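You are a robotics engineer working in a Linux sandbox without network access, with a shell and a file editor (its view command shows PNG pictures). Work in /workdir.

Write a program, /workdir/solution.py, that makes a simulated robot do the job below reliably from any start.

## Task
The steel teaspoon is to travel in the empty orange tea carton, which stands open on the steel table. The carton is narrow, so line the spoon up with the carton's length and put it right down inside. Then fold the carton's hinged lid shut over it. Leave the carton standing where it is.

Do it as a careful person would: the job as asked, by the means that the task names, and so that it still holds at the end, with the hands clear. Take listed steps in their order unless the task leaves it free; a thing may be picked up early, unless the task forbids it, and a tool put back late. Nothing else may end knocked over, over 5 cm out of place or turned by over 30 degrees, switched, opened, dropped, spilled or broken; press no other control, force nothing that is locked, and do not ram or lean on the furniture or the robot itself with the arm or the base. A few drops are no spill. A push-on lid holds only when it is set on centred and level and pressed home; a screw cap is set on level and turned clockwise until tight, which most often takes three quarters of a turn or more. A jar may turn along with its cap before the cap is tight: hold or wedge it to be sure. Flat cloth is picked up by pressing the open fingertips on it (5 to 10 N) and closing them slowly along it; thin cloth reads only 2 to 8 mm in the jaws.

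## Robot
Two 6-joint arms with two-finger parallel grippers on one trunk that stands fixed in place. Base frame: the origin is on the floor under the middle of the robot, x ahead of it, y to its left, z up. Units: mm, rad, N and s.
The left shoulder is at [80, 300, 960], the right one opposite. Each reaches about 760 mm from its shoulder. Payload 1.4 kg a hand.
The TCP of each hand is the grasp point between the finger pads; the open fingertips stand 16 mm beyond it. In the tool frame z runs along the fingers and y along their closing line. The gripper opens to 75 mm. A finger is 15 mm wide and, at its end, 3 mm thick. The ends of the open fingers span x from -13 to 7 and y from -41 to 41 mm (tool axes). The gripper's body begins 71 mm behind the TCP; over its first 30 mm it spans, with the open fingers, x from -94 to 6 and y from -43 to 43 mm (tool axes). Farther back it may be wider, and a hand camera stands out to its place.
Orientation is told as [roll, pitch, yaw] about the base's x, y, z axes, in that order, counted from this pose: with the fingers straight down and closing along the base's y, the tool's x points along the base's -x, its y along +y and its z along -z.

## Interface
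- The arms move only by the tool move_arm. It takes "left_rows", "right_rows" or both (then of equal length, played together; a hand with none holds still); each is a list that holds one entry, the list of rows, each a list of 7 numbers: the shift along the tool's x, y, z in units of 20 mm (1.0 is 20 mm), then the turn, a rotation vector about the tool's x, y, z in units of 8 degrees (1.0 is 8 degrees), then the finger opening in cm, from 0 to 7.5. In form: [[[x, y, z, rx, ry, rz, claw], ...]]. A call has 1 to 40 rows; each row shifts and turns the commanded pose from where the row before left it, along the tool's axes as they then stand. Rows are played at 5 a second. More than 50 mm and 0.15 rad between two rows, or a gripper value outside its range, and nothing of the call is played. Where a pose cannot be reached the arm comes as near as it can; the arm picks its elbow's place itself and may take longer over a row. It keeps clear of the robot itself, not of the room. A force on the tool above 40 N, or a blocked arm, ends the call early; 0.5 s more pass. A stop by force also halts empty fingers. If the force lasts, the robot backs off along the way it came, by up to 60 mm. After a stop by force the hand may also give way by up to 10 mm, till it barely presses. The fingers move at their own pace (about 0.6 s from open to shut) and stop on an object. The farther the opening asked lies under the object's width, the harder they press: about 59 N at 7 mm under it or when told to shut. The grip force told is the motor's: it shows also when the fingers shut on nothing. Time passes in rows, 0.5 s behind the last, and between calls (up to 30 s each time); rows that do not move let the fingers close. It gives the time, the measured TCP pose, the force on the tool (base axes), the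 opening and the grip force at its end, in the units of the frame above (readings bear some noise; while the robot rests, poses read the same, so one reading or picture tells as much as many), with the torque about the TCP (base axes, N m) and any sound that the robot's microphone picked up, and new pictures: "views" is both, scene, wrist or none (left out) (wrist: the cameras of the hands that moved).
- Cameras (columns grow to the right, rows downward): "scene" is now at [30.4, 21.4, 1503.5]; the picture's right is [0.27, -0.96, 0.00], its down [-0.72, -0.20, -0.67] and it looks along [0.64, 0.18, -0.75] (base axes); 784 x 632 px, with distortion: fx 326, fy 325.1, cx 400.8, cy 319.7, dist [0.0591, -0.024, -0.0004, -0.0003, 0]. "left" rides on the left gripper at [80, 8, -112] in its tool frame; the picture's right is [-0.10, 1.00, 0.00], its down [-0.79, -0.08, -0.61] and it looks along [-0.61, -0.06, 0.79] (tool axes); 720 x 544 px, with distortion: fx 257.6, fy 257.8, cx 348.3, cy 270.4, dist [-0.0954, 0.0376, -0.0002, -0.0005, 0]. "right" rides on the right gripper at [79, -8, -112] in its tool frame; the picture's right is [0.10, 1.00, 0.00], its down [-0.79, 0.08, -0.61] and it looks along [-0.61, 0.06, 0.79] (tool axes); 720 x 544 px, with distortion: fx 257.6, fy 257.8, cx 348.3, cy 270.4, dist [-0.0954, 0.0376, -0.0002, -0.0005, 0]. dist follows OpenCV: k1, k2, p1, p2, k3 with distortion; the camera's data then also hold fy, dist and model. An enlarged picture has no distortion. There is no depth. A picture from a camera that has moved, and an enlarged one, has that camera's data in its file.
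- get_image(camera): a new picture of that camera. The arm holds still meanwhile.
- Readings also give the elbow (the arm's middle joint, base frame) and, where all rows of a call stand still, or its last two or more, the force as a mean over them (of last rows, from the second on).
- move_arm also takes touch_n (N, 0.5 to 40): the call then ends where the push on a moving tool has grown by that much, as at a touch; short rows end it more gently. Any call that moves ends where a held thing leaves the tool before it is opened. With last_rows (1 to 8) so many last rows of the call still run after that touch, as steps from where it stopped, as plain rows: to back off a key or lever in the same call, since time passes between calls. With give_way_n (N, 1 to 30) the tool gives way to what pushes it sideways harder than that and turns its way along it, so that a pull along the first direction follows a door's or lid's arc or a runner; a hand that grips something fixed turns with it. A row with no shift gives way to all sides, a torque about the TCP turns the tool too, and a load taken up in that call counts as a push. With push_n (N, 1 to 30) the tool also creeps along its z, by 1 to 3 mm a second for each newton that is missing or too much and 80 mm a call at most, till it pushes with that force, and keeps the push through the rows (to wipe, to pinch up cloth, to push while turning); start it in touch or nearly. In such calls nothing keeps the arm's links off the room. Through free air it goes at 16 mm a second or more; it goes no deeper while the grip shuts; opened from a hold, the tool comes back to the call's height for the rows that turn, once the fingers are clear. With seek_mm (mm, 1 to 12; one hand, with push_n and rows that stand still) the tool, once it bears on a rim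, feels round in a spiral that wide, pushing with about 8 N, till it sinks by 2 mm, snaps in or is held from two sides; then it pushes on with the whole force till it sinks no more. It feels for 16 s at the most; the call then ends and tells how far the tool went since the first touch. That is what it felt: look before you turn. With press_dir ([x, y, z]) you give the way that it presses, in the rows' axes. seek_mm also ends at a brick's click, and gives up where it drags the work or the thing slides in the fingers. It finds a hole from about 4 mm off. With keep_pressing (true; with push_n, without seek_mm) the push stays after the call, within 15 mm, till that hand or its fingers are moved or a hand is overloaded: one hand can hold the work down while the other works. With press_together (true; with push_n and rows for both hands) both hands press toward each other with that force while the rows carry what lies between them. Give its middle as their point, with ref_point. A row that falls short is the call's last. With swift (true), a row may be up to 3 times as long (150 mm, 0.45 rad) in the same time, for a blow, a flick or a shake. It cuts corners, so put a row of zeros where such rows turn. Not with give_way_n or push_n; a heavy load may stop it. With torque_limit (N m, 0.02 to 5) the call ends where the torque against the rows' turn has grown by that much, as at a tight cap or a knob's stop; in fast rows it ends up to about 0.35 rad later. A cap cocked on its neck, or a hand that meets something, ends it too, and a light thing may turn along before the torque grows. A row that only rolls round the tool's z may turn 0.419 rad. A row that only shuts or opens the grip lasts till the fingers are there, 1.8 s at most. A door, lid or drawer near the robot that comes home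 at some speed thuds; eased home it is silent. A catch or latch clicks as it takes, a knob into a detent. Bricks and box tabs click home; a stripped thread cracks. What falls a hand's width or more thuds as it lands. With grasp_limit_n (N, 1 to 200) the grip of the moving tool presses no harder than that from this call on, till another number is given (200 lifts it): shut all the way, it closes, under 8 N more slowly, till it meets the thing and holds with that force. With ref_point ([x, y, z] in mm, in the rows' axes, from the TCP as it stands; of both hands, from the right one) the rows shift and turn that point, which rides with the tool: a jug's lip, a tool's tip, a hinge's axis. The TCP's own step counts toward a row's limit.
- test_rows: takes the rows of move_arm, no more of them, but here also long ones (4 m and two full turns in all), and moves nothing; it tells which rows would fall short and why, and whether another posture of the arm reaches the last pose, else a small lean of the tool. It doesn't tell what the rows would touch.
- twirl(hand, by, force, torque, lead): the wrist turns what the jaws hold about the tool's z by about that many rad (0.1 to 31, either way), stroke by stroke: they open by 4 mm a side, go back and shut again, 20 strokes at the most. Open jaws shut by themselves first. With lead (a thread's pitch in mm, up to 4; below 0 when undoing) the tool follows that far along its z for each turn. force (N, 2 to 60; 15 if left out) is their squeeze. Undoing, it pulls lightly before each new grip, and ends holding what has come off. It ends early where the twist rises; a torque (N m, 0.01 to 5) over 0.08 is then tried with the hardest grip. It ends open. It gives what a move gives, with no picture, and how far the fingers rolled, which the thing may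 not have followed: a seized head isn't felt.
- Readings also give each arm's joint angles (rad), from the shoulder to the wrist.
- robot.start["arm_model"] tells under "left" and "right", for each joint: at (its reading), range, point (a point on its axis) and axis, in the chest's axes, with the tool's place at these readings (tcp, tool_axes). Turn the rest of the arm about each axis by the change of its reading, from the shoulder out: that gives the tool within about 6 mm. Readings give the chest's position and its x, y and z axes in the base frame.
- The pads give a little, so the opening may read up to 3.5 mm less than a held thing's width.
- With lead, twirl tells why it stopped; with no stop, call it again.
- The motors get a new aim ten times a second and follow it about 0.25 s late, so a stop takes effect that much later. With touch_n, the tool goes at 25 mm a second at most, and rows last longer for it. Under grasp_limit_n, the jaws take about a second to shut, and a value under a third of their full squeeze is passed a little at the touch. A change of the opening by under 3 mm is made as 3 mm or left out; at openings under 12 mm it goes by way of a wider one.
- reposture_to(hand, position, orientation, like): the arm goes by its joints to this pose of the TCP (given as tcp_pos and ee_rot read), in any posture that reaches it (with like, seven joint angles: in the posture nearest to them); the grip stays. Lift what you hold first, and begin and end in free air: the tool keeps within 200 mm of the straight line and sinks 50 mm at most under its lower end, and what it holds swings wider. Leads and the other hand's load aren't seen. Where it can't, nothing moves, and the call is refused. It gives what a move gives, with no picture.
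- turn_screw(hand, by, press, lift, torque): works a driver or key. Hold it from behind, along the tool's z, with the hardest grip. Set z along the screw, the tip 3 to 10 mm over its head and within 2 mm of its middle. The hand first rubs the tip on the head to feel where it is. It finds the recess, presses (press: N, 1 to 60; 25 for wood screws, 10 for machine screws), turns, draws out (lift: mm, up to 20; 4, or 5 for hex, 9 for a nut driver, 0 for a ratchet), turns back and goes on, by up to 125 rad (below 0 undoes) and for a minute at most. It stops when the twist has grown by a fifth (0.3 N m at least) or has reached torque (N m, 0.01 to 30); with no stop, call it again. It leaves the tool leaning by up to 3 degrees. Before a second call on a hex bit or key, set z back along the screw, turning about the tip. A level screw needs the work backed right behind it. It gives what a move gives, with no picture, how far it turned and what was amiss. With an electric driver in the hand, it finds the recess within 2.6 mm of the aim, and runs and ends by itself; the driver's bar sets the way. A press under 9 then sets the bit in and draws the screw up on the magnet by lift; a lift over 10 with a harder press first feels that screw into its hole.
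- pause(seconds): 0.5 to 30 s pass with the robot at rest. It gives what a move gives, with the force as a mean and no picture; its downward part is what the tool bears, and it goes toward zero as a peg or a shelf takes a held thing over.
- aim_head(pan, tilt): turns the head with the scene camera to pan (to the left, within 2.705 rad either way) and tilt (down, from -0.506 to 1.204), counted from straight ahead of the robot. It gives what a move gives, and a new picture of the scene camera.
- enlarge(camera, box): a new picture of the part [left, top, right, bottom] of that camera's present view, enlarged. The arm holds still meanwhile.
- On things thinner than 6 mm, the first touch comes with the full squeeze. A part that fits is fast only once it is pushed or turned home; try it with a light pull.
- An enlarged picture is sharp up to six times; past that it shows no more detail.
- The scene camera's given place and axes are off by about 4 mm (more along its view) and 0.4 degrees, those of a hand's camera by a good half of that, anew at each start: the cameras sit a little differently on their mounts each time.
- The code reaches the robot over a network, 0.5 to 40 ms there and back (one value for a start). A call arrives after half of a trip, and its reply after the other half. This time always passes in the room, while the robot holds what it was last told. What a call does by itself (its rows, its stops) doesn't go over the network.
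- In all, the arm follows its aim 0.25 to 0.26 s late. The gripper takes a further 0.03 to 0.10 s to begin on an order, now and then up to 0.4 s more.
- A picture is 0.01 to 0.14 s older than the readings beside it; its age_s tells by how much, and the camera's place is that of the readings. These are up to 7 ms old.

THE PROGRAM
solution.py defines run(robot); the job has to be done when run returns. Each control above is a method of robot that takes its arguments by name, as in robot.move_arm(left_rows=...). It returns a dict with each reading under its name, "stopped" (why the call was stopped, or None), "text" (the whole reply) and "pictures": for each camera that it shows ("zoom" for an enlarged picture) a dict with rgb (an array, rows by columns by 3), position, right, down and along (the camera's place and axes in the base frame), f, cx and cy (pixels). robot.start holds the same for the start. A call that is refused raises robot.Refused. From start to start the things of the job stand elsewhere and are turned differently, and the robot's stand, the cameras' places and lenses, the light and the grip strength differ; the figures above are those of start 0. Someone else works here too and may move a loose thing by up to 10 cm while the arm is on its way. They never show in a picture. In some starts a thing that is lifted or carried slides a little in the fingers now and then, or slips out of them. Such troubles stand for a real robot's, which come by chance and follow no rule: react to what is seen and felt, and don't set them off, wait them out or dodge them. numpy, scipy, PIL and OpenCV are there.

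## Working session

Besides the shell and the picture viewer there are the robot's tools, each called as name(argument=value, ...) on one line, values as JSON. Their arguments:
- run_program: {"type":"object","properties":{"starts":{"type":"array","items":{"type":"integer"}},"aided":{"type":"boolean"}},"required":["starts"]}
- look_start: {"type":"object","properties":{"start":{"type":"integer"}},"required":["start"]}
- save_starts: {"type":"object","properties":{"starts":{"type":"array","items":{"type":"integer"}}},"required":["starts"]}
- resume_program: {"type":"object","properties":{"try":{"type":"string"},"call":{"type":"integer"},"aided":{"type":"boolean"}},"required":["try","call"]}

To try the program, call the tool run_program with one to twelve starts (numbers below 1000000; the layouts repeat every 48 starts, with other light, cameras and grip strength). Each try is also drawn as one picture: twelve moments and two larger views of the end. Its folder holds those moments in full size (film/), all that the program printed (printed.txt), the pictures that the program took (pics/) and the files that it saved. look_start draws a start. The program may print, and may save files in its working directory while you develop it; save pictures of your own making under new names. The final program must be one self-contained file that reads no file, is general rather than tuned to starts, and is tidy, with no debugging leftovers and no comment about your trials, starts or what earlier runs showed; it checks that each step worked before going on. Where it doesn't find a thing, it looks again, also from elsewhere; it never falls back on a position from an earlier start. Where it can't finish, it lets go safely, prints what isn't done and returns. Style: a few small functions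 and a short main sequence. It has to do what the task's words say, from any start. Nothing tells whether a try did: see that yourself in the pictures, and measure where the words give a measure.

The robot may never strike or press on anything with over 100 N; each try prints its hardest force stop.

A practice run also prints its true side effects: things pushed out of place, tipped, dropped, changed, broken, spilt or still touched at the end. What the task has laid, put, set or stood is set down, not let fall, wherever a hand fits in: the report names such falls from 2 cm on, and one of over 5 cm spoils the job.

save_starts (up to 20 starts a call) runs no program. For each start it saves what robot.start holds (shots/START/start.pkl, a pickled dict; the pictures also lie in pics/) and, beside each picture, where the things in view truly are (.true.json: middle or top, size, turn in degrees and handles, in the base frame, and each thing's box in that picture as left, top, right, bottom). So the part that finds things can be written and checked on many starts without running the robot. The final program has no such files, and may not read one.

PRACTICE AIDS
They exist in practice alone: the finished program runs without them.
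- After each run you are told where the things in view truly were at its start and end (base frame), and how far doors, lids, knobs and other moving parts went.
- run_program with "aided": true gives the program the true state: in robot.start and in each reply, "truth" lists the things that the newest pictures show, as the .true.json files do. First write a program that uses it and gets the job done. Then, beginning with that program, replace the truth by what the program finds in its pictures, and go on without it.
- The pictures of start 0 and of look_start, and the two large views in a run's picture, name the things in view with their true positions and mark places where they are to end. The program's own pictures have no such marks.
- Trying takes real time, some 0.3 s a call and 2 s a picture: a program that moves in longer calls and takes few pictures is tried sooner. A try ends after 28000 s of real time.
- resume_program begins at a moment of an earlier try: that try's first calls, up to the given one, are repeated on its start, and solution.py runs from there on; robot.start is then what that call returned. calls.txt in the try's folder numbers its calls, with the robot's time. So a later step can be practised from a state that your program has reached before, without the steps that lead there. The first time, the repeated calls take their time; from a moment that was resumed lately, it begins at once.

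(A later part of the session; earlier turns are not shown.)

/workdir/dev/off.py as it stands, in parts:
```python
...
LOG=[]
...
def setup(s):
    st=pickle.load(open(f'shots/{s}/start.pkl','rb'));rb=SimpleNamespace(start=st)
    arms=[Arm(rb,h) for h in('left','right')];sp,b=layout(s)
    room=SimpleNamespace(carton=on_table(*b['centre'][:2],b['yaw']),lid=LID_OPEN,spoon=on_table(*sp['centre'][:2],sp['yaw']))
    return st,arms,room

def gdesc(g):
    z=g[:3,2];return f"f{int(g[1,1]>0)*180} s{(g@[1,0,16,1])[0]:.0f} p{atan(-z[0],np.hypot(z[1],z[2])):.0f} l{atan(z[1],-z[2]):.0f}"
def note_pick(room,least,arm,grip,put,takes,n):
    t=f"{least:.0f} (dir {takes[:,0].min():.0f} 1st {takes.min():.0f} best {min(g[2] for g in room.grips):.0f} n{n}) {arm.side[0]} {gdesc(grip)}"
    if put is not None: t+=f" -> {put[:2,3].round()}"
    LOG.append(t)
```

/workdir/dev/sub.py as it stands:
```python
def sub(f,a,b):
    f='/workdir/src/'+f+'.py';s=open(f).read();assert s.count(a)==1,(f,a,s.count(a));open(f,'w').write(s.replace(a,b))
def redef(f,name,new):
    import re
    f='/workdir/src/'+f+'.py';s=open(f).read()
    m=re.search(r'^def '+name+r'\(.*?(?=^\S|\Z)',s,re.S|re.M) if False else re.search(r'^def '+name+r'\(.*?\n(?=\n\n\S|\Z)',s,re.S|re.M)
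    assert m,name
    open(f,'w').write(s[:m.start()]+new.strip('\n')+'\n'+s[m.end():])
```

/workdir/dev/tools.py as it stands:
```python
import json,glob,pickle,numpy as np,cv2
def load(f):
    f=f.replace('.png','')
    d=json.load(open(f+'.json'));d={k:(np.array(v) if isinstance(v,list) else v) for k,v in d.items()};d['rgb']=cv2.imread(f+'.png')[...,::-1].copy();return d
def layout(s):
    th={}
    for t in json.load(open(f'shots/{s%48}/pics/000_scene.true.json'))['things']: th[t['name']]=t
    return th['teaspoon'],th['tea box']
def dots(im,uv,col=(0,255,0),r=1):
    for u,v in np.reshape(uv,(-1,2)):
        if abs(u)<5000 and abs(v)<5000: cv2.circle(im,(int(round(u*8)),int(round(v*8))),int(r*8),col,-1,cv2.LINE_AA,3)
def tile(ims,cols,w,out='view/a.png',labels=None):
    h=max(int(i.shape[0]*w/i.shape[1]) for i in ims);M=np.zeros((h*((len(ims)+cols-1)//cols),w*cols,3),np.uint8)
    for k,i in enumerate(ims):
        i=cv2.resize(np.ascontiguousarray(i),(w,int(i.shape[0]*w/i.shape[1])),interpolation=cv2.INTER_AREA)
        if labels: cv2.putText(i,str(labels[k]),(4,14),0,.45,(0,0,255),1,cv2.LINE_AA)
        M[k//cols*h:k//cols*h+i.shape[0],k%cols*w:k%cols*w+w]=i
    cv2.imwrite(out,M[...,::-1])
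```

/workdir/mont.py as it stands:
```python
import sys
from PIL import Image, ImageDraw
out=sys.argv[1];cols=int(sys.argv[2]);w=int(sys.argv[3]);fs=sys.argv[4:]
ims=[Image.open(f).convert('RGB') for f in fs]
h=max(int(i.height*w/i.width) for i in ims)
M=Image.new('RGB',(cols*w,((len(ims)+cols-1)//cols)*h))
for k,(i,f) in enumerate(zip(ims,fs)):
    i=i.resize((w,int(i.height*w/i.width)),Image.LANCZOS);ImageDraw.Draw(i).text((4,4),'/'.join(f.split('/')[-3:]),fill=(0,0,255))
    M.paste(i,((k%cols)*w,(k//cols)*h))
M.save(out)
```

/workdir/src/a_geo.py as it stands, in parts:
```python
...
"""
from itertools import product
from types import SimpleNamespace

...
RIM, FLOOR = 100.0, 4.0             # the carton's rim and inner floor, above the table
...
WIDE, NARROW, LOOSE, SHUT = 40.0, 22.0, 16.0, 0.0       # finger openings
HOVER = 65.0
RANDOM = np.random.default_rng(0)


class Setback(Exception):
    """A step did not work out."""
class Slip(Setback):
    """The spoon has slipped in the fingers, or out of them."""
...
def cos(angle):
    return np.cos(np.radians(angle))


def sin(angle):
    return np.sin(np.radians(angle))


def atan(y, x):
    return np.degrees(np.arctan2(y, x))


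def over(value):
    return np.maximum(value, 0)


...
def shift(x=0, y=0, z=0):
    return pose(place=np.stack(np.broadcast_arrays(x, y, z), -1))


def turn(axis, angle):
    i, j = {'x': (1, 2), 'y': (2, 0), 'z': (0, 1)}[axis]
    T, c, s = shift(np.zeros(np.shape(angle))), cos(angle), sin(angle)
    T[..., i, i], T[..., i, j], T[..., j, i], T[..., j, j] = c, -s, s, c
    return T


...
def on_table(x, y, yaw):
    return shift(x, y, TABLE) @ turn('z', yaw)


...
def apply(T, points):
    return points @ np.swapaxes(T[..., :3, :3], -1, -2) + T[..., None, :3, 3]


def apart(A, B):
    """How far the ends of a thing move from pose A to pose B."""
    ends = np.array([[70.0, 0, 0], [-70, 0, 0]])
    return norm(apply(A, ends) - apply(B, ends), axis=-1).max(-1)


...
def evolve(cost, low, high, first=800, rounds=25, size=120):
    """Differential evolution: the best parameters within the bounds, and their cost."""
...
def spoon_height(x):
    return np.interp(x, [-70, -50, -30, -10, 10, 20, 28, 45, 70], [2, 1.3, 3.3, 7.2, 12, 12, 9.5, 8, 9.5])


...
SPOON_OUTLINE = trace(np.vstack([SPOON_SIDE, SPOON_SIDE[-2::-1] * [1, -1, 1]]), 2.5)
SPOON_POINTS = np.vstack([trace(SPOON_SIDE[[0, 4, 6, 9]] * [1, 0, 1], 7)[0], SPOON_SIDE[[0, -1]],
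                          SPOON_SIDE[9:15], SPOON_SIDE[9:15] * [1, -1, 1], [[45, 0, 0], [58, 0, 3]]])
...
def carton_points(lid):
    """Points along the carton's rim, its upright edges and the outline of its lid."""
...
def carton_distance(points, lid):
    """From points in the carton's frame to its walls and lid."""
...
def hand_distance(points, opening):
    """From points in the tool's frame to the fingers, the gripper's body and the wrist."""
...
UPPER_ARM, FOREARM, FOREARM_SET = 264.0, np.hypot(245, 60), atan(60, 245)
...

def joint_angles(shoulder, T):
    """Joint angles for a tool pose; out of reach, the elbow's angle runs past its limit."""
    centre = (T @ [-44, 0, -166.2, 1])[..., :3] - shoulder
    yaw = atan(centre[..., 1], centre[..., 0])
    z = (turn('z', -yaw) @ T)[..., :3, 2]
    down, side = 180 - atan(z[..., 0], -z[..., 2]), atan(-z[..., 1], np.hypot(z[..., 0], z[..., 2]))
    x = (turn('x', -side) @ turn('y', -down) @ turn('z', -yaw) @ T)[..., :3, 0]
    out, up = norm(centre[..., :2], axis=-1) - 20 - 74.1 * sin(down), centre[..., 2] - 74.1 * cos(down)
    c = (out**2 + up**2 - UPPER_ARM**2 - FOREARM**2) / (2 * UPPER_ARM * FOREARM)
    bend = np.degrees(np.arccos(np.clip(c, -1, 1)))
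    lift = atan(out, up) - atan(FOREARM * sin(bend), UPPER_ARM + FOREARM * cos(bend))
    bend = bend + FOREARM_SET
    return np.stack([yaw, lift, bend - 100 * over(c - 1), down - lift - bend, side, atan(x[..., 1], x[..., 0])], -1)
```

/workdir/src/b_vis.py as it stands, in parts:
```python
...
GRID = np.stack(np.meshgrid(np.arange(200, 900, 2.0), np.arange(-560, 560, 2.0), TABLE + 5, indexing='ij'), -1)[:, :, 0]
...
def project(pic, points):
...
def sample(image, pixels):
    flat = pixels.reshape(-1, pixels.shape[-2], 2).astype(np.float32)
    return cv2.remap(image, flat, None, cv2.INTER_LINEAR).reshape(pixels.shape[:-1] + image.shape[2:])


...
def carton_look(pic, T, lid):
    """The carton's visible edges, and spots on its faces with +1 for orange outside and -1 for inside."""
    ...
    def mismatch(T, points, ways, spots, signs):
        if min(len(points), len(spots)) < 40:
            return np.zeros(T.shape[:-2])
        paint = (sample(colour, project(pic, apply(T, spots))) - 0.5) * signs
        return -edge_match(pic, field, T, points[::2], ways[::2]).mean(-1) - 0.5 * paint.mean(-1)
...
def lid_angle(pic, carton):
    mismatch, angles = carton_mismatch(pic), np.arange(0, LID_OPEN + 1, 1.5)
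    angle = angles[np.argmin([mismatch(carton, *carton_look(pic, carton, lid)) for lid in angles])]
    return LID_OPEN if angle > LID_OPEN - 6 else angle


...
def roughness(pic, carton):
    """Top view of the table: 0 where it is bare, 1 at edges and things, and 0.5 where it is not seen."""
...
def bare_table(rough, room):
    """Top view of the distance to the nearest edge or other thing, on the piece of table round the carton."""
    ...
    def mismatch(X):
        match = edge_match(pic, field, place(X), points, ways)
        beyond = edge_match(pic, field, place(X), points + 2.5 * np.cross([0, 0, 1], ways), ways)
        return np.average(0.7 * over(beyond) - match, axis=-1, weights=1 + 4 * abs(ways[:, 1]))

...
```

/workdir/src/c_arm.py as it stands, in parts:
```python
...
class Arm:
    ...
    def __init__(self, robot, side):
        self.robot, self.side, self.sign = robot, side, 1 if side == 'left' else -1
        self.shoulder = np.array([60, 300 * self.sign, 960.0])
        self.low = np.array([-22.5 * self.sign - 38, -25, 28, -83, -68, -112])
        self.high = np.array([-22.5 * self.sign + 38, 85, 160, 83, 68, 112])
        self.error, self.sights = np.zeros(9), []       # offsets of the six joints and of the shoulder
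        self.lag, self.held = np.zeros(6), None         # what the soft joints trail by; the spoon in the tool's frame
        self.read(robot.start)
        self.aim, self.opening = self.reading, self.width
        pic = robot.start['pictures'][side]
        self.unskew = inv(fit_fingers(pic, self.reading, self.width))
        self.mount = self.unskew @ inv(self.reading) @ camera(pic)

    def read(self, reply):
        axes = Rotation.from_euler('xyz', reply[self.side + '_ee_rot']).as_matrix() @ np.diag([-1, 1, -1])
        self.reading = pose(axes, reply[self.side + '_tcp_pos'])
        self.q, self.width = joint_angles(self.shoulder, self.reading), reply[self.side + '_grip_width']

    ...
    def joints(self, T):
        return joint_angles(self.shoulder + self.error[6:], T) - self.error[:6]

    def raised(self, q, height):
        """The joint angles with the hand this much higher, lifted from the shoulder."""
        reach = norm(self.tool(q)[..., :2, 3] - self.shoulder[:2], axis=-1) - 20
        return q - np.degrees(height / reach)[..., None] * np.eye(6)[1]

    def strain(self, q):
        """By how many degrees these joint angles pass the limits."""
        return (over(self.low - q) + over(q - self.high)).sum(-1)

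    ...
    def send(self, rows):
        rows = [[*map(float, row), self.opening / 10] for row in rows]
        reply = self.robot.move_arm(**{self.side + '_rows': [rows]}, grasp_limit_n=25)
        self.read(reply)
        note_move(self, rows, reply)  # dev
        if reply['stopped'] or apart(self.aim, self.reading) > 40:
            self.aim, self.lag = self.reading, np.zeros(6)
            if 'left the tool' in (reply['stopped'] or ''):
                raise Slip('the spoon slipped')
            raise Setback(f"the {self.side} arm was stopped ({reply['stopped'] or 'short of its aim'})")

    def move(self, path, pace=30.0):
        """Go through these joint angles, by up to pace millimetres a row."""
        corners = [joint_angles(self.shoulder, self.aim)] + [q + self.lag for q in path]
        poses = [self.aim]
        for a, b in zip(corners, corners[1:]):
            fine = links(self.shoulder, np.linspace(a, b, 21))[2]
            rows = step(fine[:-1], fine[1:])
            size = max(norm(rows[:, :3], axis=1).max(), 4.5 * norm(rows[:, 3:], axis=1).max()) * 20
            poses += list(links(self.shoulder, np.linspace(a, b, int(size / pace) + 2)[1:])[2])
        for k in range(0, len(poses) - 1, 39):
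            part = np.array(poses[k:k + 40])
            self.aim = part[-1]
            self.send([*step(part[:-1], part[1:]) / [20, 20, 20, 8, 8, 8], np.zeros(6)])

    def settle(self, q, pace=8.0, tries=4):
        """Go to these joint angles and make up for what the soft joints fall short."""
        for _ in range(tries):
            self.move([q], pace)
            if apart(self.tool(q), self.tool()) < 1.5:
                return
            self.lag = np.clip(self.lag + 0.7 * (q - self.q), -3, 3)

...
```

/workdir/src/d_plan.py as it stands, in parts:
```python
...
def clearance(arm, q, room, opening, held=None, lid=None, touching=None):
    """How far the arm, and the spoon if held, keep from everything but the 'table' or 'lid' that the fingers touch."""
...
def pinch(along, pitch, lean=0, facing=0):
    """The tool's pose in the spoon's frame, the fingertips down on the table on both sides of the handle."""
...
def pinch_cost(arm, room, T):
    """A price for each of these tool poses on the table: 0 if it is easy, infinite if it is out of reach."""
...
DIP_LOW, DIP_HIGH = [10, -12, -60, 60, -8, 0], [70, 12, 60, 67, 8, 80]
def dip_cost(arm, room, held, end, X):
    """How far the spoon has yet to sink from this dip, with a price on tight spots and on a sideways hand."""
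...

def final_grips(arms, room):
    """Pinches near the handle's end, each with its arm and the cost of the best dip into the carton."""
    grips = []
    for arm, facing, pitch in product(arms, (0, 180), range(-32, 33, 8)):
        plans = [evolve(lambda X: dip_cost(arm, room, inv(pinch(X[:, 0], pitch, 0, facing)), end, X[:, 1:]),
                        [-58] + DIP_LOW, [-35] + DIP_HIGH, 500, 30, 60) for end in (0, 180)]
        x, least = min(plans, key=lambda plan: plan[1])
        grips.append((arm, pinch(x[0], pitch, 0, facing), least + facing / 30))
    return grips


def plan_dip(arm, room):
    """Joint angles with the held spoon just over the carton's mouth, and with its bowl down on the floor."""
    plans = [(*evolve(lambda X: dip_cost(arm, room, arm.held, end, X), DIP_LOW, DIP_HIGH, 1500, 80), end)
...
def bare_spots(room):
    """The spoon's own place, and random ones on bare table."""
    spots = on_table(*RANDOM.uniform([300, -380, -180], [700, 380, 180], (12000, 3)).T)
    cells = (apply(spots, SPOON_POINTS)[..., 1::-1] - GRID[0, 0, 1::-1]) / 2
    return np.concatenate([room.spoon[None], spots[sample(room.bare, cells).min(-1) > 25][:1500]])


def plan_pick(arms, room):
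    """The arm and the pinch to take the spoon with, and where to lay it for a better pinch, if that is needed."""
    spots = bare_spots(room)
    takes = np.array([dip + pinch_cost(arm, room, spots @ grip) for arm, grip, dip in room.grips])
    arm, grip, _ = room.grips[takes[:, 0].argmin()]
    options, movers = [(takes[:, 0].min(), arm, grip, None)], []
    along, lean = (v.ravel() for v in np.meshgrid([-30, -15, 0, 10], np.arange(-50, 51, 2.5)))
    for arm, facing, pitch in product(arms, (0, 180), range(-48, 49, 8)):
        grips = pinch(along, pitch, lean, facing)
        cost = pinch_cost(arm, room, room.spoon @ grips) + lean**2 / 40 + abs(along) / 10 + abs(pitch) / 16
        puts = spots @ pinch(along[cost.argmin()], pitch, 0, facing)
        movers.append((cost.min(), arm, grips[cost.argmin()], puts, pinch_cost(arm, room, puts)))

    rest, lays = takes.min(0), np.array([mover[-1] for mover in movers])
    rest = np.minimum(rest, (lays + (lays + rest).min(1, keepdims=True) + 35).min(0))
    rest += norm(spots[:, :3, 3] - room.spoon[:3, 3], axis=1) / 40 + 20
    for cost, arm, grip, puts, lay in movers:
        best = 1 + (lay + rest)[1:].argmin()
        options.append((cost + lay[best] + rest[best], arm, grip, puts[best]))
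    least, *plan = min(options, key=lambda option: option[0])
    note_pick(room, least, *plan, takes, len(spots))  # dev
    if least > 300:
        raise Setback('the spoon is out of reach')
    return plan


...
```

```bash
cd /workdir && cat dev/off.py dev/t_plan.py; grep -h 'STOP' runs/01[5-8]_start*/log.txt | cut -d' ' -f2- | sed 's/row [0-9]*/row N/' | sort | uniq -c | cut -c1-260
```

```text
import sys,time,pickle;sys.path.insert(0,'dev')
from tools import *
exec(''.join(open(f'src/{f}.py').read() for f in('a_geo','b_vis','c_arm','d_plan')))
LOG=[]
def note_plan(arm,spoon,x,c): LOG.append(f"{arm.side[0]}{'free' if spoon is None else 'dir'} {c:.0f} s{x[0]:.0f} p{x[1]:.0f} a{x[2]:.0f} r{x[4]:.0f} g{x[7]:.0f}")
def note_shift(arm,facing,along,pitch,lean,spot,c): LOG.append(f"SHIFT {arm.side[0]} {c:.0f} f{facing} s{along:.0f} p{pitch:.0f} l{lean:.0f} {np.round(spot)}")
def note_dip(arm,room,x,c,end,way,wc,bottom): LOG.append(f"DIP {c:.0f} way {wc:.0f}")
def note_fold(arm,x,c): LOG.append(f"{arm.side[0]}fold {c:.0f} {x.round().astype(int)}")
def setup(s):
    st=pickle.load(open(f'shots/{s}/start.pkl','rb'));rb=SimpleNamespace(start=st)
    arms=[Arm(rb,h) for h in('left','right')];sp,b=layout(s)
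    room=SimpleNamespace(carton=on_table(*b['centre'][:2],b['yaw']),lid=LID_OPEN,spoon=on_table(*sp['centre'][:2],sp['yaw']))
    return st,arms,room

def gdesc(g):
    z=g[:3,2];return f"f{int(g[1,1]>0)*180} s{(g@[1,0,16,1])[0]:.0f} p{atan(-z[0],np.hypot(z[1],z[2])):.0f} l{atan(z[1],-z[2]):.0f}"
def note_pick(room,least,arm,grip,put,takes,n):
    t=f"{least:.0f} (dir {takes[:,0].min():.0f} 1st {takes.min():.0f} best {min(g[2] for g in room.grips):.0f} n{n}) {arm.side[0]} {gdesc(grip)}"
    if put is not None: t+=f" -> {put[:2,3].round()}"
    LOG.append(t)
exec(open('dev/off.py').read())
from multiprocessing import Pool
def one(s):
    LOG.clear();t=time.time()
    st,arms,room=setup(s)
    room.bare=bare_table(roughness(st['pictures']['scene'],room.carton),room)
    room.grips=final_grips(arms,room)
    try: arm,grip,put=plan_pick(arms,room)
    except Exception as e: return f'{s} {e!r} {LOG}'
    for a in arms: plan_fold(a,room)
    return f"{s} {LOG[0]} "+' '.join(l.split('[')[0] for l in LOG[1:])+f'{time.time()-t:.0f}s'
if __name__=='__main__':
    with Pool(2) as p:
        for r in p.imap(one,[int(a) for a in sys.argv[1:]] or range(48)): print(r)
      2 STOP stopped in row N (right hand): the force on the tool passed its limit at 40 N (the readings are from after the stop); the commanded pose is now the measured one
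     28 STOP stopped in row N (right hand): the held thing left the tool; the commanded pose is now the measured one
```

```bash
cd /workdir && cat > dev/t_top.py <<'E'
exec(open('dev/off.py').read())
from multiprocessing import Pool
def one(s):
    LOG.clear();t=time.time()
    st,arms,room=setup(s);pic=st['pictures']['scene']
    room.bare=bare_table(roughness(pic,room.carton),room)
    room.grips=final_grips(arms,room)
    im=sample(pic['rgb'],project(pic,GRID))[...,::-1].copy()
    im[(room.bare>25)]=im[(room.bare>25)]*0.7+np.array([60,0,0])
    spots=bare_spots(room)
    takes=np.array([dip+pinch_cost(arm,room,spots@grip) for arm,grip,dip in room.grips]);who=takes.argmin(0)
    def px(p): return tuple(int(v) for v in (p[1::-1]-GRID[0,0,1::-1])/2)
    for T,c,w in zip(spots,takes.min(0),who):
        if c<130: cv2.circle(im,px(T[:3,3]),1,(0,255,0) if room.grips[w][0].side=='left' else (0,0,255),-1)
    for p in apply(room.carton,carton_points(105)): cv2.circle(im,px(p),0,(0,255,255),-1)
    for p in apply(room.spoon,SPOON_OUTLINE[0]): cv2.circle(im,px(p),0,(255,0,255),-1)
    try: arm,grip,put=plan_pick(arms,room)
    except Exception as e: put=None
    if put is not None: cv2.circle(im,px(put[:3,3]),5,(255,255,0),1)
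    cv2.imwrite(f'view/top{s}.png',im[::-1,::-1])
    return f"{s} {LOG[0]} "+' '.join(f"{a.side[0]}{gdesc(g)[:-4]}:{c:.0f}" for a,g,c in sorted(room.grips,key=lambda g:g[2])[:6])
if __name__=='__main__':
    with Pool(2) as p:
        for r in p.imap(one,[int(a) for a in sys.argv[1:]] or range(48)): print(r)
E
time python dev/t_top.py 8 13 24 39 41 22 33 47 11; python mont.py view/a.png 3 560 view/top{8,13,24,39,41,22,33,47,11}.png
```

```text
8 274 (dir inf 1st 91 best 52 n741) r f180 s10 p-48 l10 -> [ 606. -141.] rf0 s-61 p24:52 rf0 s-49 p16:54 rf0 s-41 p8:56 rf0 s-59 p32:57 rf0 s-35 p-0:58 rf0 s-32 p-8:71
13 141 (dir inf 1st 52 best 40 n1166) r f180 s7 p-32 l-50 -> [ 578. -204.] lf0 s-55 p-32:40 lf0 s-54 p-24:42 lf0 s-61 p8:42 lf0 s-58 p-0:43 lf0 s-61 p16:45 lf0 s-55 p-8:45
24 186 (dir inf 1st 45 best 40 n1501) r f0 s0 p32 l-50 -> [ 526. -122.] lf0 s-57 p-0:40 lf0 s-61 p8:42 lf0 s-55 p-8:47 lf0 s-32 p-16:48 lf0 s-61 p16:49 lf0 s-61 p24:52
39 194 (dir inf 1st 46 best 46 n1501) r f180 s-30 p-48 l-45 -> [547. 138.] lf0 s-54 p-8:46 lf0 s-61 p8:47 rf0 s-58 p-0:48 rf0 s-61 p8:49 lf0 s-60 p24:49 lf0 s-58 p-0:50
41 93 (dir 93 1st 62 best 42 n1214) r f180 s-49 p-32 l0 lf0 s-60 p8:42 lf0 s-61 p16:47 lf0 s-51 p-0:48 lf0 s-53 p-8:51 lf0 s-38 p-16:51 lf0 s-38 p-24:54
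22 85 (dir inf 1st 37 best 37 n1501) r f0 s-10 p48 l25 -> [480.  39.] lf0 s-61 p8:37 lf0 s-55 p-8:39 lf0 s-58 p-0:43 lf0 s-52 p-16:44 lf0 s-55 p-32:45 lf0 s-61 p16:48
33 85 (dir inf 1st 45 best 45 n1501) r f180 s0 p-0 l-22 -> [ 495. -166.] lf0 s-61 p16:45 lf0 s-61 p8:46 lf0 s-61 p24:48 lf0 s-48 p-0:48 rf0 s-56 p-0:48 rf0 s-59 p8:49
47 86 (dir inf 1st 46 best 46 n1501) r f0 s-3 p48 l17 -> [514.  29.] lf0 s-59 p8:46 lf0 s-55 p-8:48 lf0 s-56 p-0:49 lf0 s-61 p16:49 lf0 s-55 p-16:49 rf0 s-61 p8:50
11 95 (dir inf 1st 45 best 45 n1501) r f180 s-26 p-48 l5 -> [465.   5.] lf0 s-61 p16:45 lf0 s-59 p8:48 lf0 s-61 p24:51 lf0 s-53 p-8:56 lf0 s-51 p-0:58 lf0 s-54 p-32:59
real	0m24.748s
user	0m43.973s
sys	0m0.317s
```

View /workdir/view/a.png

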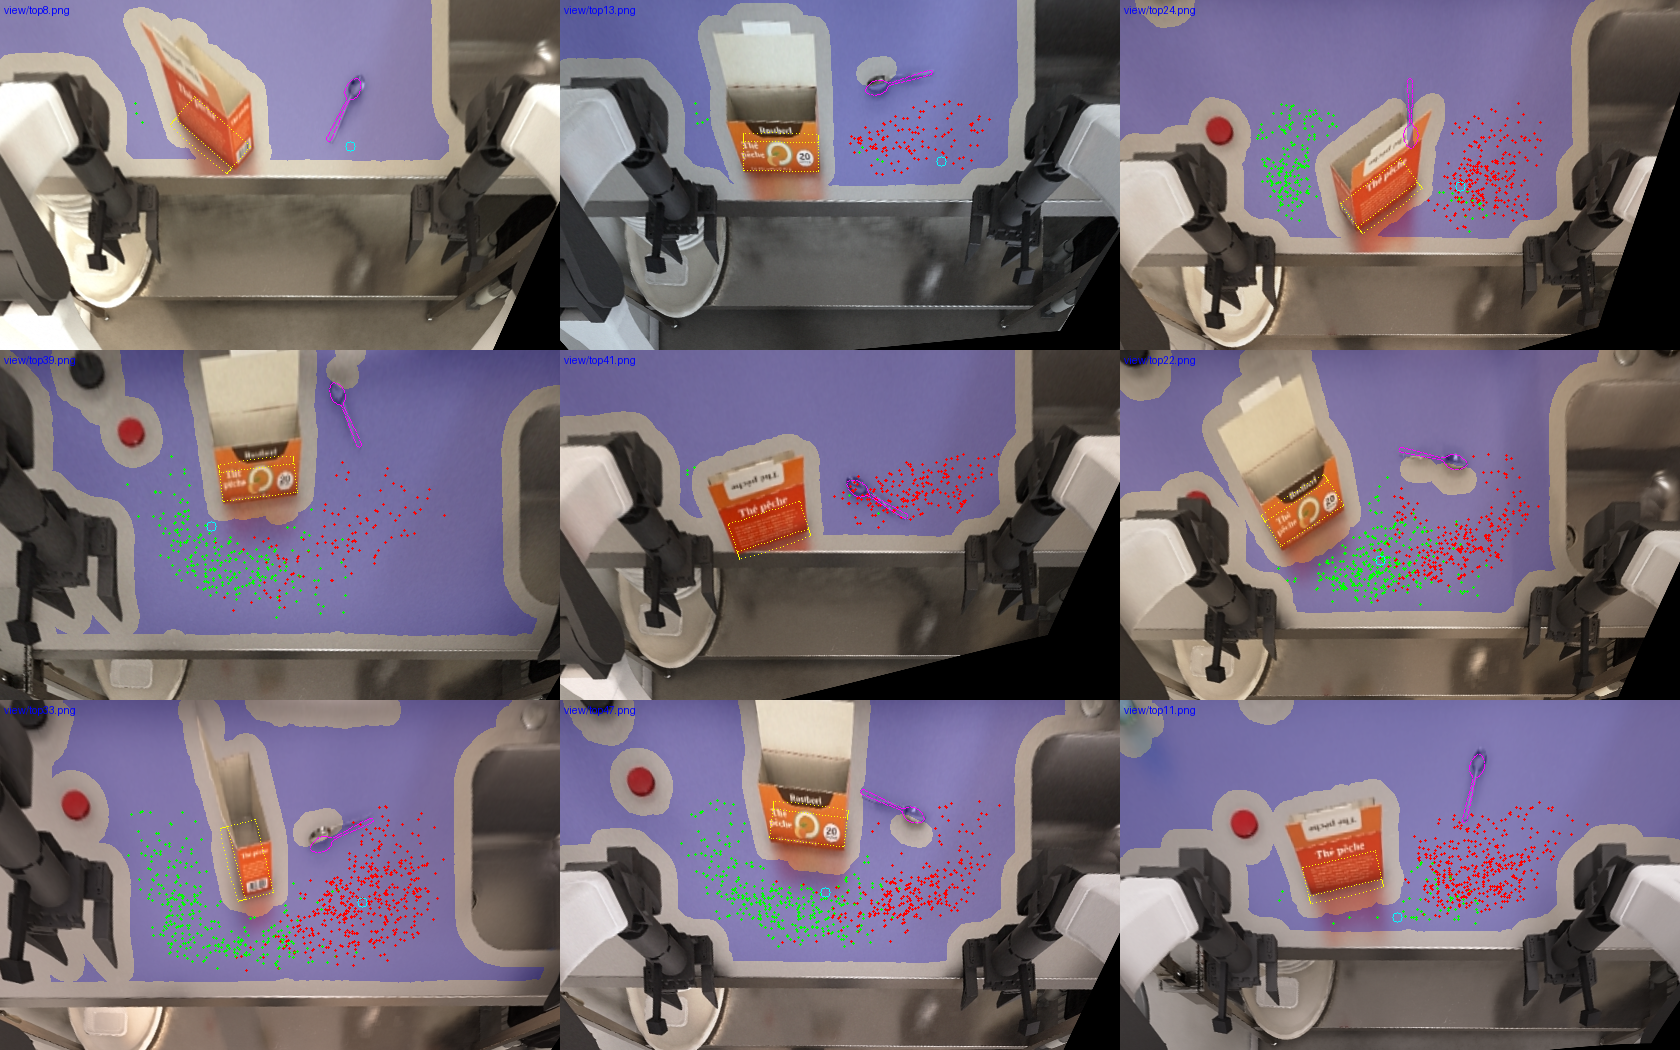

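```bash
cd /workdir && for f in runs/01[78]_start*/log.txt; do grep -v ' mv ' $f | grep -A2 'DIP' | grep 'hold' | sed "s|^|$(echo $f | cut -c6-16) |"; done | cut -c1-215; grep -h '\] in ' runs/01[78]_start*/log.txt | cut -c1-120
```

```text
018_start14 [55] hold o13 q0.00 w 7.7 [0.0, 0.0, 0.0, 0.0, 0.0, -0.0] nominal err [-0.5, 10.7, -6.9] yaw 11.0 tilt est 68 true 73 | fit err [-0.5, 10.7, -6.9] yaw 11.0 tilt est 68 true 73
018_start16 [94] hold o21 q0.84 w 7.9 [-0.6, -0.8, 1.4, 5.4, 3.6, -1.2] nominal err [-1.2, -0.4, -1.7] yaw 0.6 tilt est 112 true 49 | fit err [-2.6, 0.8, 0.8] yaw -2.9 tilt est 112 true 49
018_start21 [106] hold o22 q0.70 w 8.1 [0.2, -0.5, 0.6, 6.5, 1.7, -0.2] nominal err [-1.7, 1.9, -3.5] yaw -0.7 tilt est 70 true 72 | fit err [-0.4, 1.8, -4.3] yaw 0.7 tilt est 72 true 72
018_start3/ [198] hold o35 q0.60 w 7.6 [-8.2, -0.8, -1.9, -0.5, -10.1, 0.7] nominal err [-9.6, -11.2, -3.7] yaw 12.2 tilt est 109 true 79 | fit err [-5.1, -3.1, 1.3] yaw 3.7 tilt est 99 true 79
[75] in o14 err [-1.1, 10.3, -5.0] yaw 8.8 tilt est 61 true 67
[75] in [-9.0, -1.0, 68.0] 67
[79] in [3.0, -3.0, 11.0] 13
[118] in o22 err [-4.4, -2.6, -0.9] yaw 0.2 tilt est 126 true 35
[118] in [-0.0, 6.0, 55.0] 35
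[122] in [-2.0, 8.0, 11.0] 13
[130] in o23 err [-4.5, 2.9, -3.3] yaw 0.2 tilt est 58 true 60
[130] in [24.0, 5.0, 64.0] 60
[134] in [-3.0, 11.0, 11.0] 13
[218] in o36 err [-9.5, -14.3, 0.6] yaw 10.3 tilt est 120 true 71
[218] in [-18.0, 3.0, 73.0] 71
[222] in [3.0, 6.0, 11.0] 13
```

```bash
cd /workdir && cp -r src dev/src_v18 && python - <<'E'
exec(open('dev/sub.py').read())
redef('src/a_geo.py','joint_angles','''def joint_angles(shoulder, T, least_bend=FOREARM_SET):
    """Joint angles for a tool pose; out of reach, the elbow's angle runs under the least bend."""
    centre = (T @ [-44, 0, -166.2, 1])[..., :3] - shoulder
    yaw = atan(centre[..., 1], centre[..., 0])
    z = (turn('z', -yaw) @ T)[..., :3, 2]
    down, side = 180 - atan(z[..., 0], -z[..., 2]), atan(-z[..., 1], np.hypot(z[..., 0], z[..., 2]))
    x = (turn('x', -side) @ turn('y', -down) @ turn('z', -yaw) @ T)[..., :3, 0]
    out, up = norm(centre[..., :2], axis=-1) - 20 - 74.1 * sin(down), centre[..., 2] - 74.1 * cos(down)
    c, most = (out**2 + up**2 - UPPER_ARM**2 - FOREARM**2) / (2 * UPPER_ARM * FOREARM), cos(least_bend - FOREARM_SET)
    bend = np.degrees(np.arccos(np.clip(c, -1, most)))
    lift = atan(out, up) - atan(FOREARM * sin(bend), UPPER_ARM + FOREARM * cos(bend))
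    bend = bend + FOREARM_SET
    return np.stack([yaw, lift, bend - 150 * over(c - most), down - lift - bend, side, atan(x[..., 1], x[..., 0])], -1)
''')
sub('src/c_arm.py','''        return joint_angles(self.shoulder + self.error[6:], T) - self.error[:6]
''','''        return joint_angles(self.shoulder + self.error[6:], T, self.low[2] + self.error[2]) - self.error[:6]
''')
sub('src/c_arm.py',"-25, 28, -83,","-25, 27, -83,")
sub('src/c_arm.py','''        if reply['stopped'] or apart(self.aim, self.reading) > 40:
            self.aim, self.lag = self.reading, np.zeros(6)
            if 'left the tool' in (reply['stopped'] or ''):
                raise Slip('the spoon slipped')
            raise Setback(f"the {self.side} arm was stopped ({reply['stopped'] or 'short of its aim'})")
''','''        if reply['stopped']:
            self.aim, self.lag = self.reading, np.zeros(6)
            if 'left the tool' in reply['stopped']:
                raise Slip('the spoon slipped')
            raise Setback(f"the {self.side} arm was {reply['stopped']}")
''')
sub('src/c_arm.py','''[q + self.lag for q in path]
''','''[self.within(q) + self.lag for q in path]
''')
sub('src/c_arm.py','''    def strain(self, q):''','''    def within(self, q):
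        return np.clip(q, self.low - [2, 2, 0, 2, 2, 2], self.high + 2)

    def strain(self, q):''')
sub('src/c_arm.py','''np.clip(self.lag + 0.7 * (q - self.q), -3, 3)''','''np.clip(self.lag + 0.7 * (self.within(q) - self.q), -2.5, 2.5)''')
sub('src/b_vis.py','''    angle = angles[np.argmin([mismatch(carton, *carton_look(pic, carton, lid)) for lid in angles])]
''','''    _, y, z = apply(inv(carton), pic['position'][None])[0]
    edge_on = np.exp(-(sin(angles - atan(z - RIM, 29 - y)) / 0.12)**2)
    angle = angles[np.argmin([mismatch(carton, *carton_look(pic, carton, lid)) for lid in angles] + 0.15 * edge_on)]
''')
redef('src/d_plan.py','pinch','''def pinch(along, pitch, lean=0, facing=0, skew=0):
    """The tool's pose in the spoon's frame, the fingertips down on the table on both sides of the handle.
    A skew pinch swings the spoon round as it closes."""
    axes = turn('z', skew) @ turn('x', lean) @ turn('y', pitch) @ turn('z', facing) @ turn('x', 180)
    rise = axes[..., 2, :3]
    corner = np.clip(-8 * rise[..., 0], -1, 1)
    depth = (spoon_height(along) - (5 - 3 * abs(corner)) * abs(rise[..., 0]) - 5 * abs(rise[..., 1])) / -rise[..., 2]
    return shift(along, 0, spoon_height(along)) @ axes @ shift(-1 - 3 * corner, 0, depth - 16)


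def straddle(skew):
    """The opening that a pinch of this skew comes down with."""
    return NARROW + 0.6 * abs(skew)
''')
redef('src/d_plan.py','pinch_cost','''def pinch_cost(arm, room, T, opening=NARROW):
    """A price for each of these tool poses on the table: 0 if it is easy, infinite if it is out of reach."""
    q = arm.joints(T)
    cost, within = np.full(len(T), np.inf), arm.strain(q) == 0
    low, middle, high = (clearance(arm, arm.raised(q[within], height), room, width, touching='table')
                         for height, width in ((0, opening), (HOVER / 2, opening), (HOVER, max(opening, WIDE))))
    cost[within] = 6 * over(8 - np.minimum(low, middle)) + over(20 - high) + over(40 - q[within, 2])
    return cost + sum(20 * (apart(T, tried) < 20) for tried in room.tried)
''')
redef('src/d_plan.py','final_grips','''def final_grips(arms, room):
    """Pinches near the handle's end, each with its arm and the cost of the best dip into the carton."""
    grips = []
    for arm, facing, pitch in product(arms, (0, 180), range(-40, 41, 8)):
        plans = [evolve(lambda X: dip_cost(arm, room, inv(pinch(X[:, 0], pitch, 0, facing)), end, X[:, 1:]),
                        [-58] + DIP_LOW, [-35] + DIP_HIGH, 500, 30, 60) for end in (0, 180)]
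        x, least = min(plans, key=lambda plan: plan[1])
        if least < 115:
            grips.append((arm, Grip(x[0], pitch, 0, facing, 0), least + facing / 30))
    if not grips:
        raise Setback('no hand has a way into the carton')
    return grips
''')
redef('src/d_plan.py','bare_spots','''def bare_spots(room, count=2500):
    """The spoon's own place, and random ones on bare table."""
    spots = on_table(*RANDOM.uniform([300, -380, -180], [690, 380, 180], (16 * count, 3)).T)
    cells = (apply(spots, SPOON_POINTS[::2])[..., 1::-1] - GRID[0, 0, 1::-1]) / 2
    free = np.concatenate([sample(room.bare, part).min(-1) for part in np.split(cells, 4)])
    return np.concatenate([room.spoon[None], spots[free > 20][:count]])


def best_lift(arm, room, pitch, facing):
    """The cost and the grip of the easiest pinch with this pitch, to carry the spoon elsewhere."""
    along, lean = (v.ravel() for v in np.meshgrid([-56, -44, -30, -15, 0, 12], np.arange(-20, 21, 5)))
    best = np.inf, None
    for skew in (0, -15, 15, -30, 30, -45, 45, -60, 60):
        if skew**2 / 50 < best[0]:
            T = room.spoon @ pinch(along, pitch, lean, facing, skew)
            swung = inv(room.carton) @ T @ inv(pinch(along, pitch, lean, facing))
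            cost = (pinch_cost(arm, room, T, straddle(skew)) + lean**2 / 15 + skew**2 / 50 + abs(along) / 10
                    + 5 * over(4 - hand_distance(apply(inv(T) @ room.spoon, SPOON_OUTLINE[0]), straddle(skew)).min(-1))
                    + 5 * over(8 * (skew != 0) - carton_distance(apply(swung, SPOON_POINTS), room.lid).min(-1)))
            k = cost.argmin()
            best = min(best, (cost[k] + abs(pitch) / 16, Grip(along[k], pitch, lean[k], facing, skew)), key=lambda b: b[0])
    return best
''')
redef('src/d_plan.py','plan_pick','''def plan_pick(arms, room):
    """The arm and the grip to take the spoon with, and where to lay it for a better grip, if that is needed."""
    spots = bare_spots(room)
    takes = np.array([dip + pinch_cost(arm, room, spots @ pinch(*grip)) for arm, grip, dip in room.grips])
    arm, grip, _ = room.grips[takes[:, 0].argmin()]
    options, movers = [(takes[:, 0].min(), arm, grip, None)], []
    for arm, facing, pitch in product(arms, (0, 180), range(-48, 49, 8)):
        cost, grip = best_lift(arm, room, pitch, facing)
        puts = spots @ pinch(grip.along if grip else 0, pitch, 0, facing)
        movers.append((cost, arm, grip, puts, pinch_cost(arm, room, puts)))

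    rest, lays = takes.min(0), np.array([mover[-1] for mover in movers])
    rest = np.minimum(rest, (lays + (lays + rest).min(1, keepdims=True) + 35).min(0))
    rest += norm(spots[:, :3, 3] - room.spoon[:3, 3], axis=1) / 40 + 20
    for cost, arm, grip, puts, lay in movers:
        best = 1 + (lay + rest)[1:].argmin()
        options.append((cost + lay[best] + rest[best], arm, grip, puts[best]))
    least, *plan = min(options, key=lambda option: option[0])
    note_pick(room, least, *plan, takes, len(spots))  # dev
    if least > 330:
        raise Setback('the spoon is out of reach')
    return plan
''')
sub('src/a_geo.py','''from itertools import product
''','''from collections import namedtuple
from itertools import product
''')
sub('src/a_geo.py','''RANDOM = np.random.default_rng(0)
''','''RANDOM = np.random.default_rng(0)

Grip = namedtuple('Grip', 'along pitch lean facing skew')
''')
sub('dev/off.py',"spoon=on_table(*sp['centre'][:2],sp['yaw']))","spoon=on_table(*sp['centre'][:2],sp['yaw']),tried=[])")
redef('dev/off.py','gdesc','''def gdesc(g): return 'none' if g is None else f"f{g.facing} s{g.along:.0f} p{g.pitch} l{g.lean} k{g.skew}"
''')
sub('dev/t_top.py',"spots@grip","spots@pinch(*grip)")
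sub('dev/t_top.py',"gdesc(g)[:-4]","gdesc(g)[:-6]")
E
cat dev/sub.py; time python dev/t_top.py 8 13 24 39 41 22 33 47 11 3
```

```text
def sub(f,a,b):
    f='/workdir/src/'+f+'.py';s=open(f).read();assert s.count(a)==1,(f,a,s.count(a));open(f,'w').write(s.replace(a,b))
def redef(f,name,new):
    import re
    f='/workdir/src/'+f+'.py';s=open(f).read()
    m=re.search(r'^def '+name+r'\(.*?(?=^\S|\Z)',s,re.S|re.M) if False else re.search(r'^def '+name+r'\(.*?\n(?=\n\n\S|\Z)',s,re.S|re.M)
    assert m,name
    open(f,'w').write(s[:m.start()]+new.strip('\n')+'\n'+s[m.end():])
8 274 (dir inf 1st 91 best 52 n741) r f180 s10 p-48 l10 -> [ 606. -141.] rf0 s-61 p24:52 rf0 s-49 p16:54 rf0 s-41 p8:56 rf0 s-59 p32:57 rf0 s-35 p-0:58 rf0 s-32 p-8:71
13 141 (dir inf 1st 52 best 40 n1166) r f180 s7 p-32 l-50 -> [ 578. -204.] lf0 s-55 p-32:40 lf0 s-54 p-24:42 lf0 s-61 p8:42 lf0 s-58 p-0:43 lf0 s-61 p16:45 lf0 s-55 p-8:45
24 186 (dir inf 1st 45 best 40 n1501) r f0 s0 p32 l-50 -> [ 526. -122.] lf0 s-57 p-0:40 lf0 s-61 p8:42 lf0 s-55 p-8:47 lf0 s-32 p-16:48 lf0 s-61 p16:49 lf0 s-61 p24:52
39 194 (dir inf 1st 46 best 46 n1501) r f180 s-30 p-48 l-45 -> [547. 138.] lf0 s-54 p-8:46 lf0 s-61 p8:47 rf0 s-58 p-0:48 rf0 s-61 p8:49 lf0 s-60 p24:49 lf0 s-58 p-0:50
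41 93 (dir 93 1st 62 best 42 n1214) r f180 s-49 p-32 l0 lf0 s-60 p8:42 lf0 s-61 p16:47 lf0 s-51 p-0:48 lf0 s-53 p-8:51 lf0 s-38 p-16:51 lf0 s-38 p-24:54
22 85 (dir inf 1st 37 best 37 n1501) r f0 s-10 p48 l25 -> [480.  39.] lf0 s-61 p8:37 lf0 s-55 p-8:39 lf0 s-58 p-0:43 lf0 s-52 p-16:44 lf0 s-55 p-32:45 lf0 s-61 p16:48
33 85 (dir inf 1st 45 best 45 n1501) r f180 s0 p-0 l-22 -> [ 495. -166.] lf0 s-61 p16:45 lf0 s-61 p8:46 lf0 s-61 p24:48 lf0 s-48 p-0:48 rf0 s-56 p-0:48 rf0 s-59 p8:49
47 86 (dir inf 1st 46 best 46 n1501) r f0 s-3 p48 l17 -> [514.  29.] lf0 s-59 p8:46 lf0 s-55 p-8:48 lf0 s-56 p-0:49 lf0 s-61 p16:49 lf0 s-55 p-16:49 rf0 s-61 p8:50
11 95 (dir inf 1st 45 best 45 n1501) r f180 s-26 p-48 l5 -> [465.   5.] lf0 s-61 p16:45 lf0 s-59 p8:48 lf0 s-61 p24:51 lf0 s-53 p-8:56 lf0 s-51 p-0:58 lf0 s-54 p-32:59
3 84 (dir inf 1st 50 best 50 n1501) r f0 s-10 p48 l-18 -> [ 544. -208.] rf0 s-61 p24:50 rf0 s-61 p16:51 rf0 s-58 p8:54 rf0 s-51 p-0:57 rf0 s-33 p-8:58 rf0 s-60 p32:60Traceback (most recent call last):
  File "<stdin>", line 2, in <module>
  File "<string>", line 5, in redef
FileNotFoundError: [Errno 2] No such file or directory: '/workdir/src/src/a_geo.py.py'

real	0m27.602s
user	0m53.061s
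sys	0m0.377s
```

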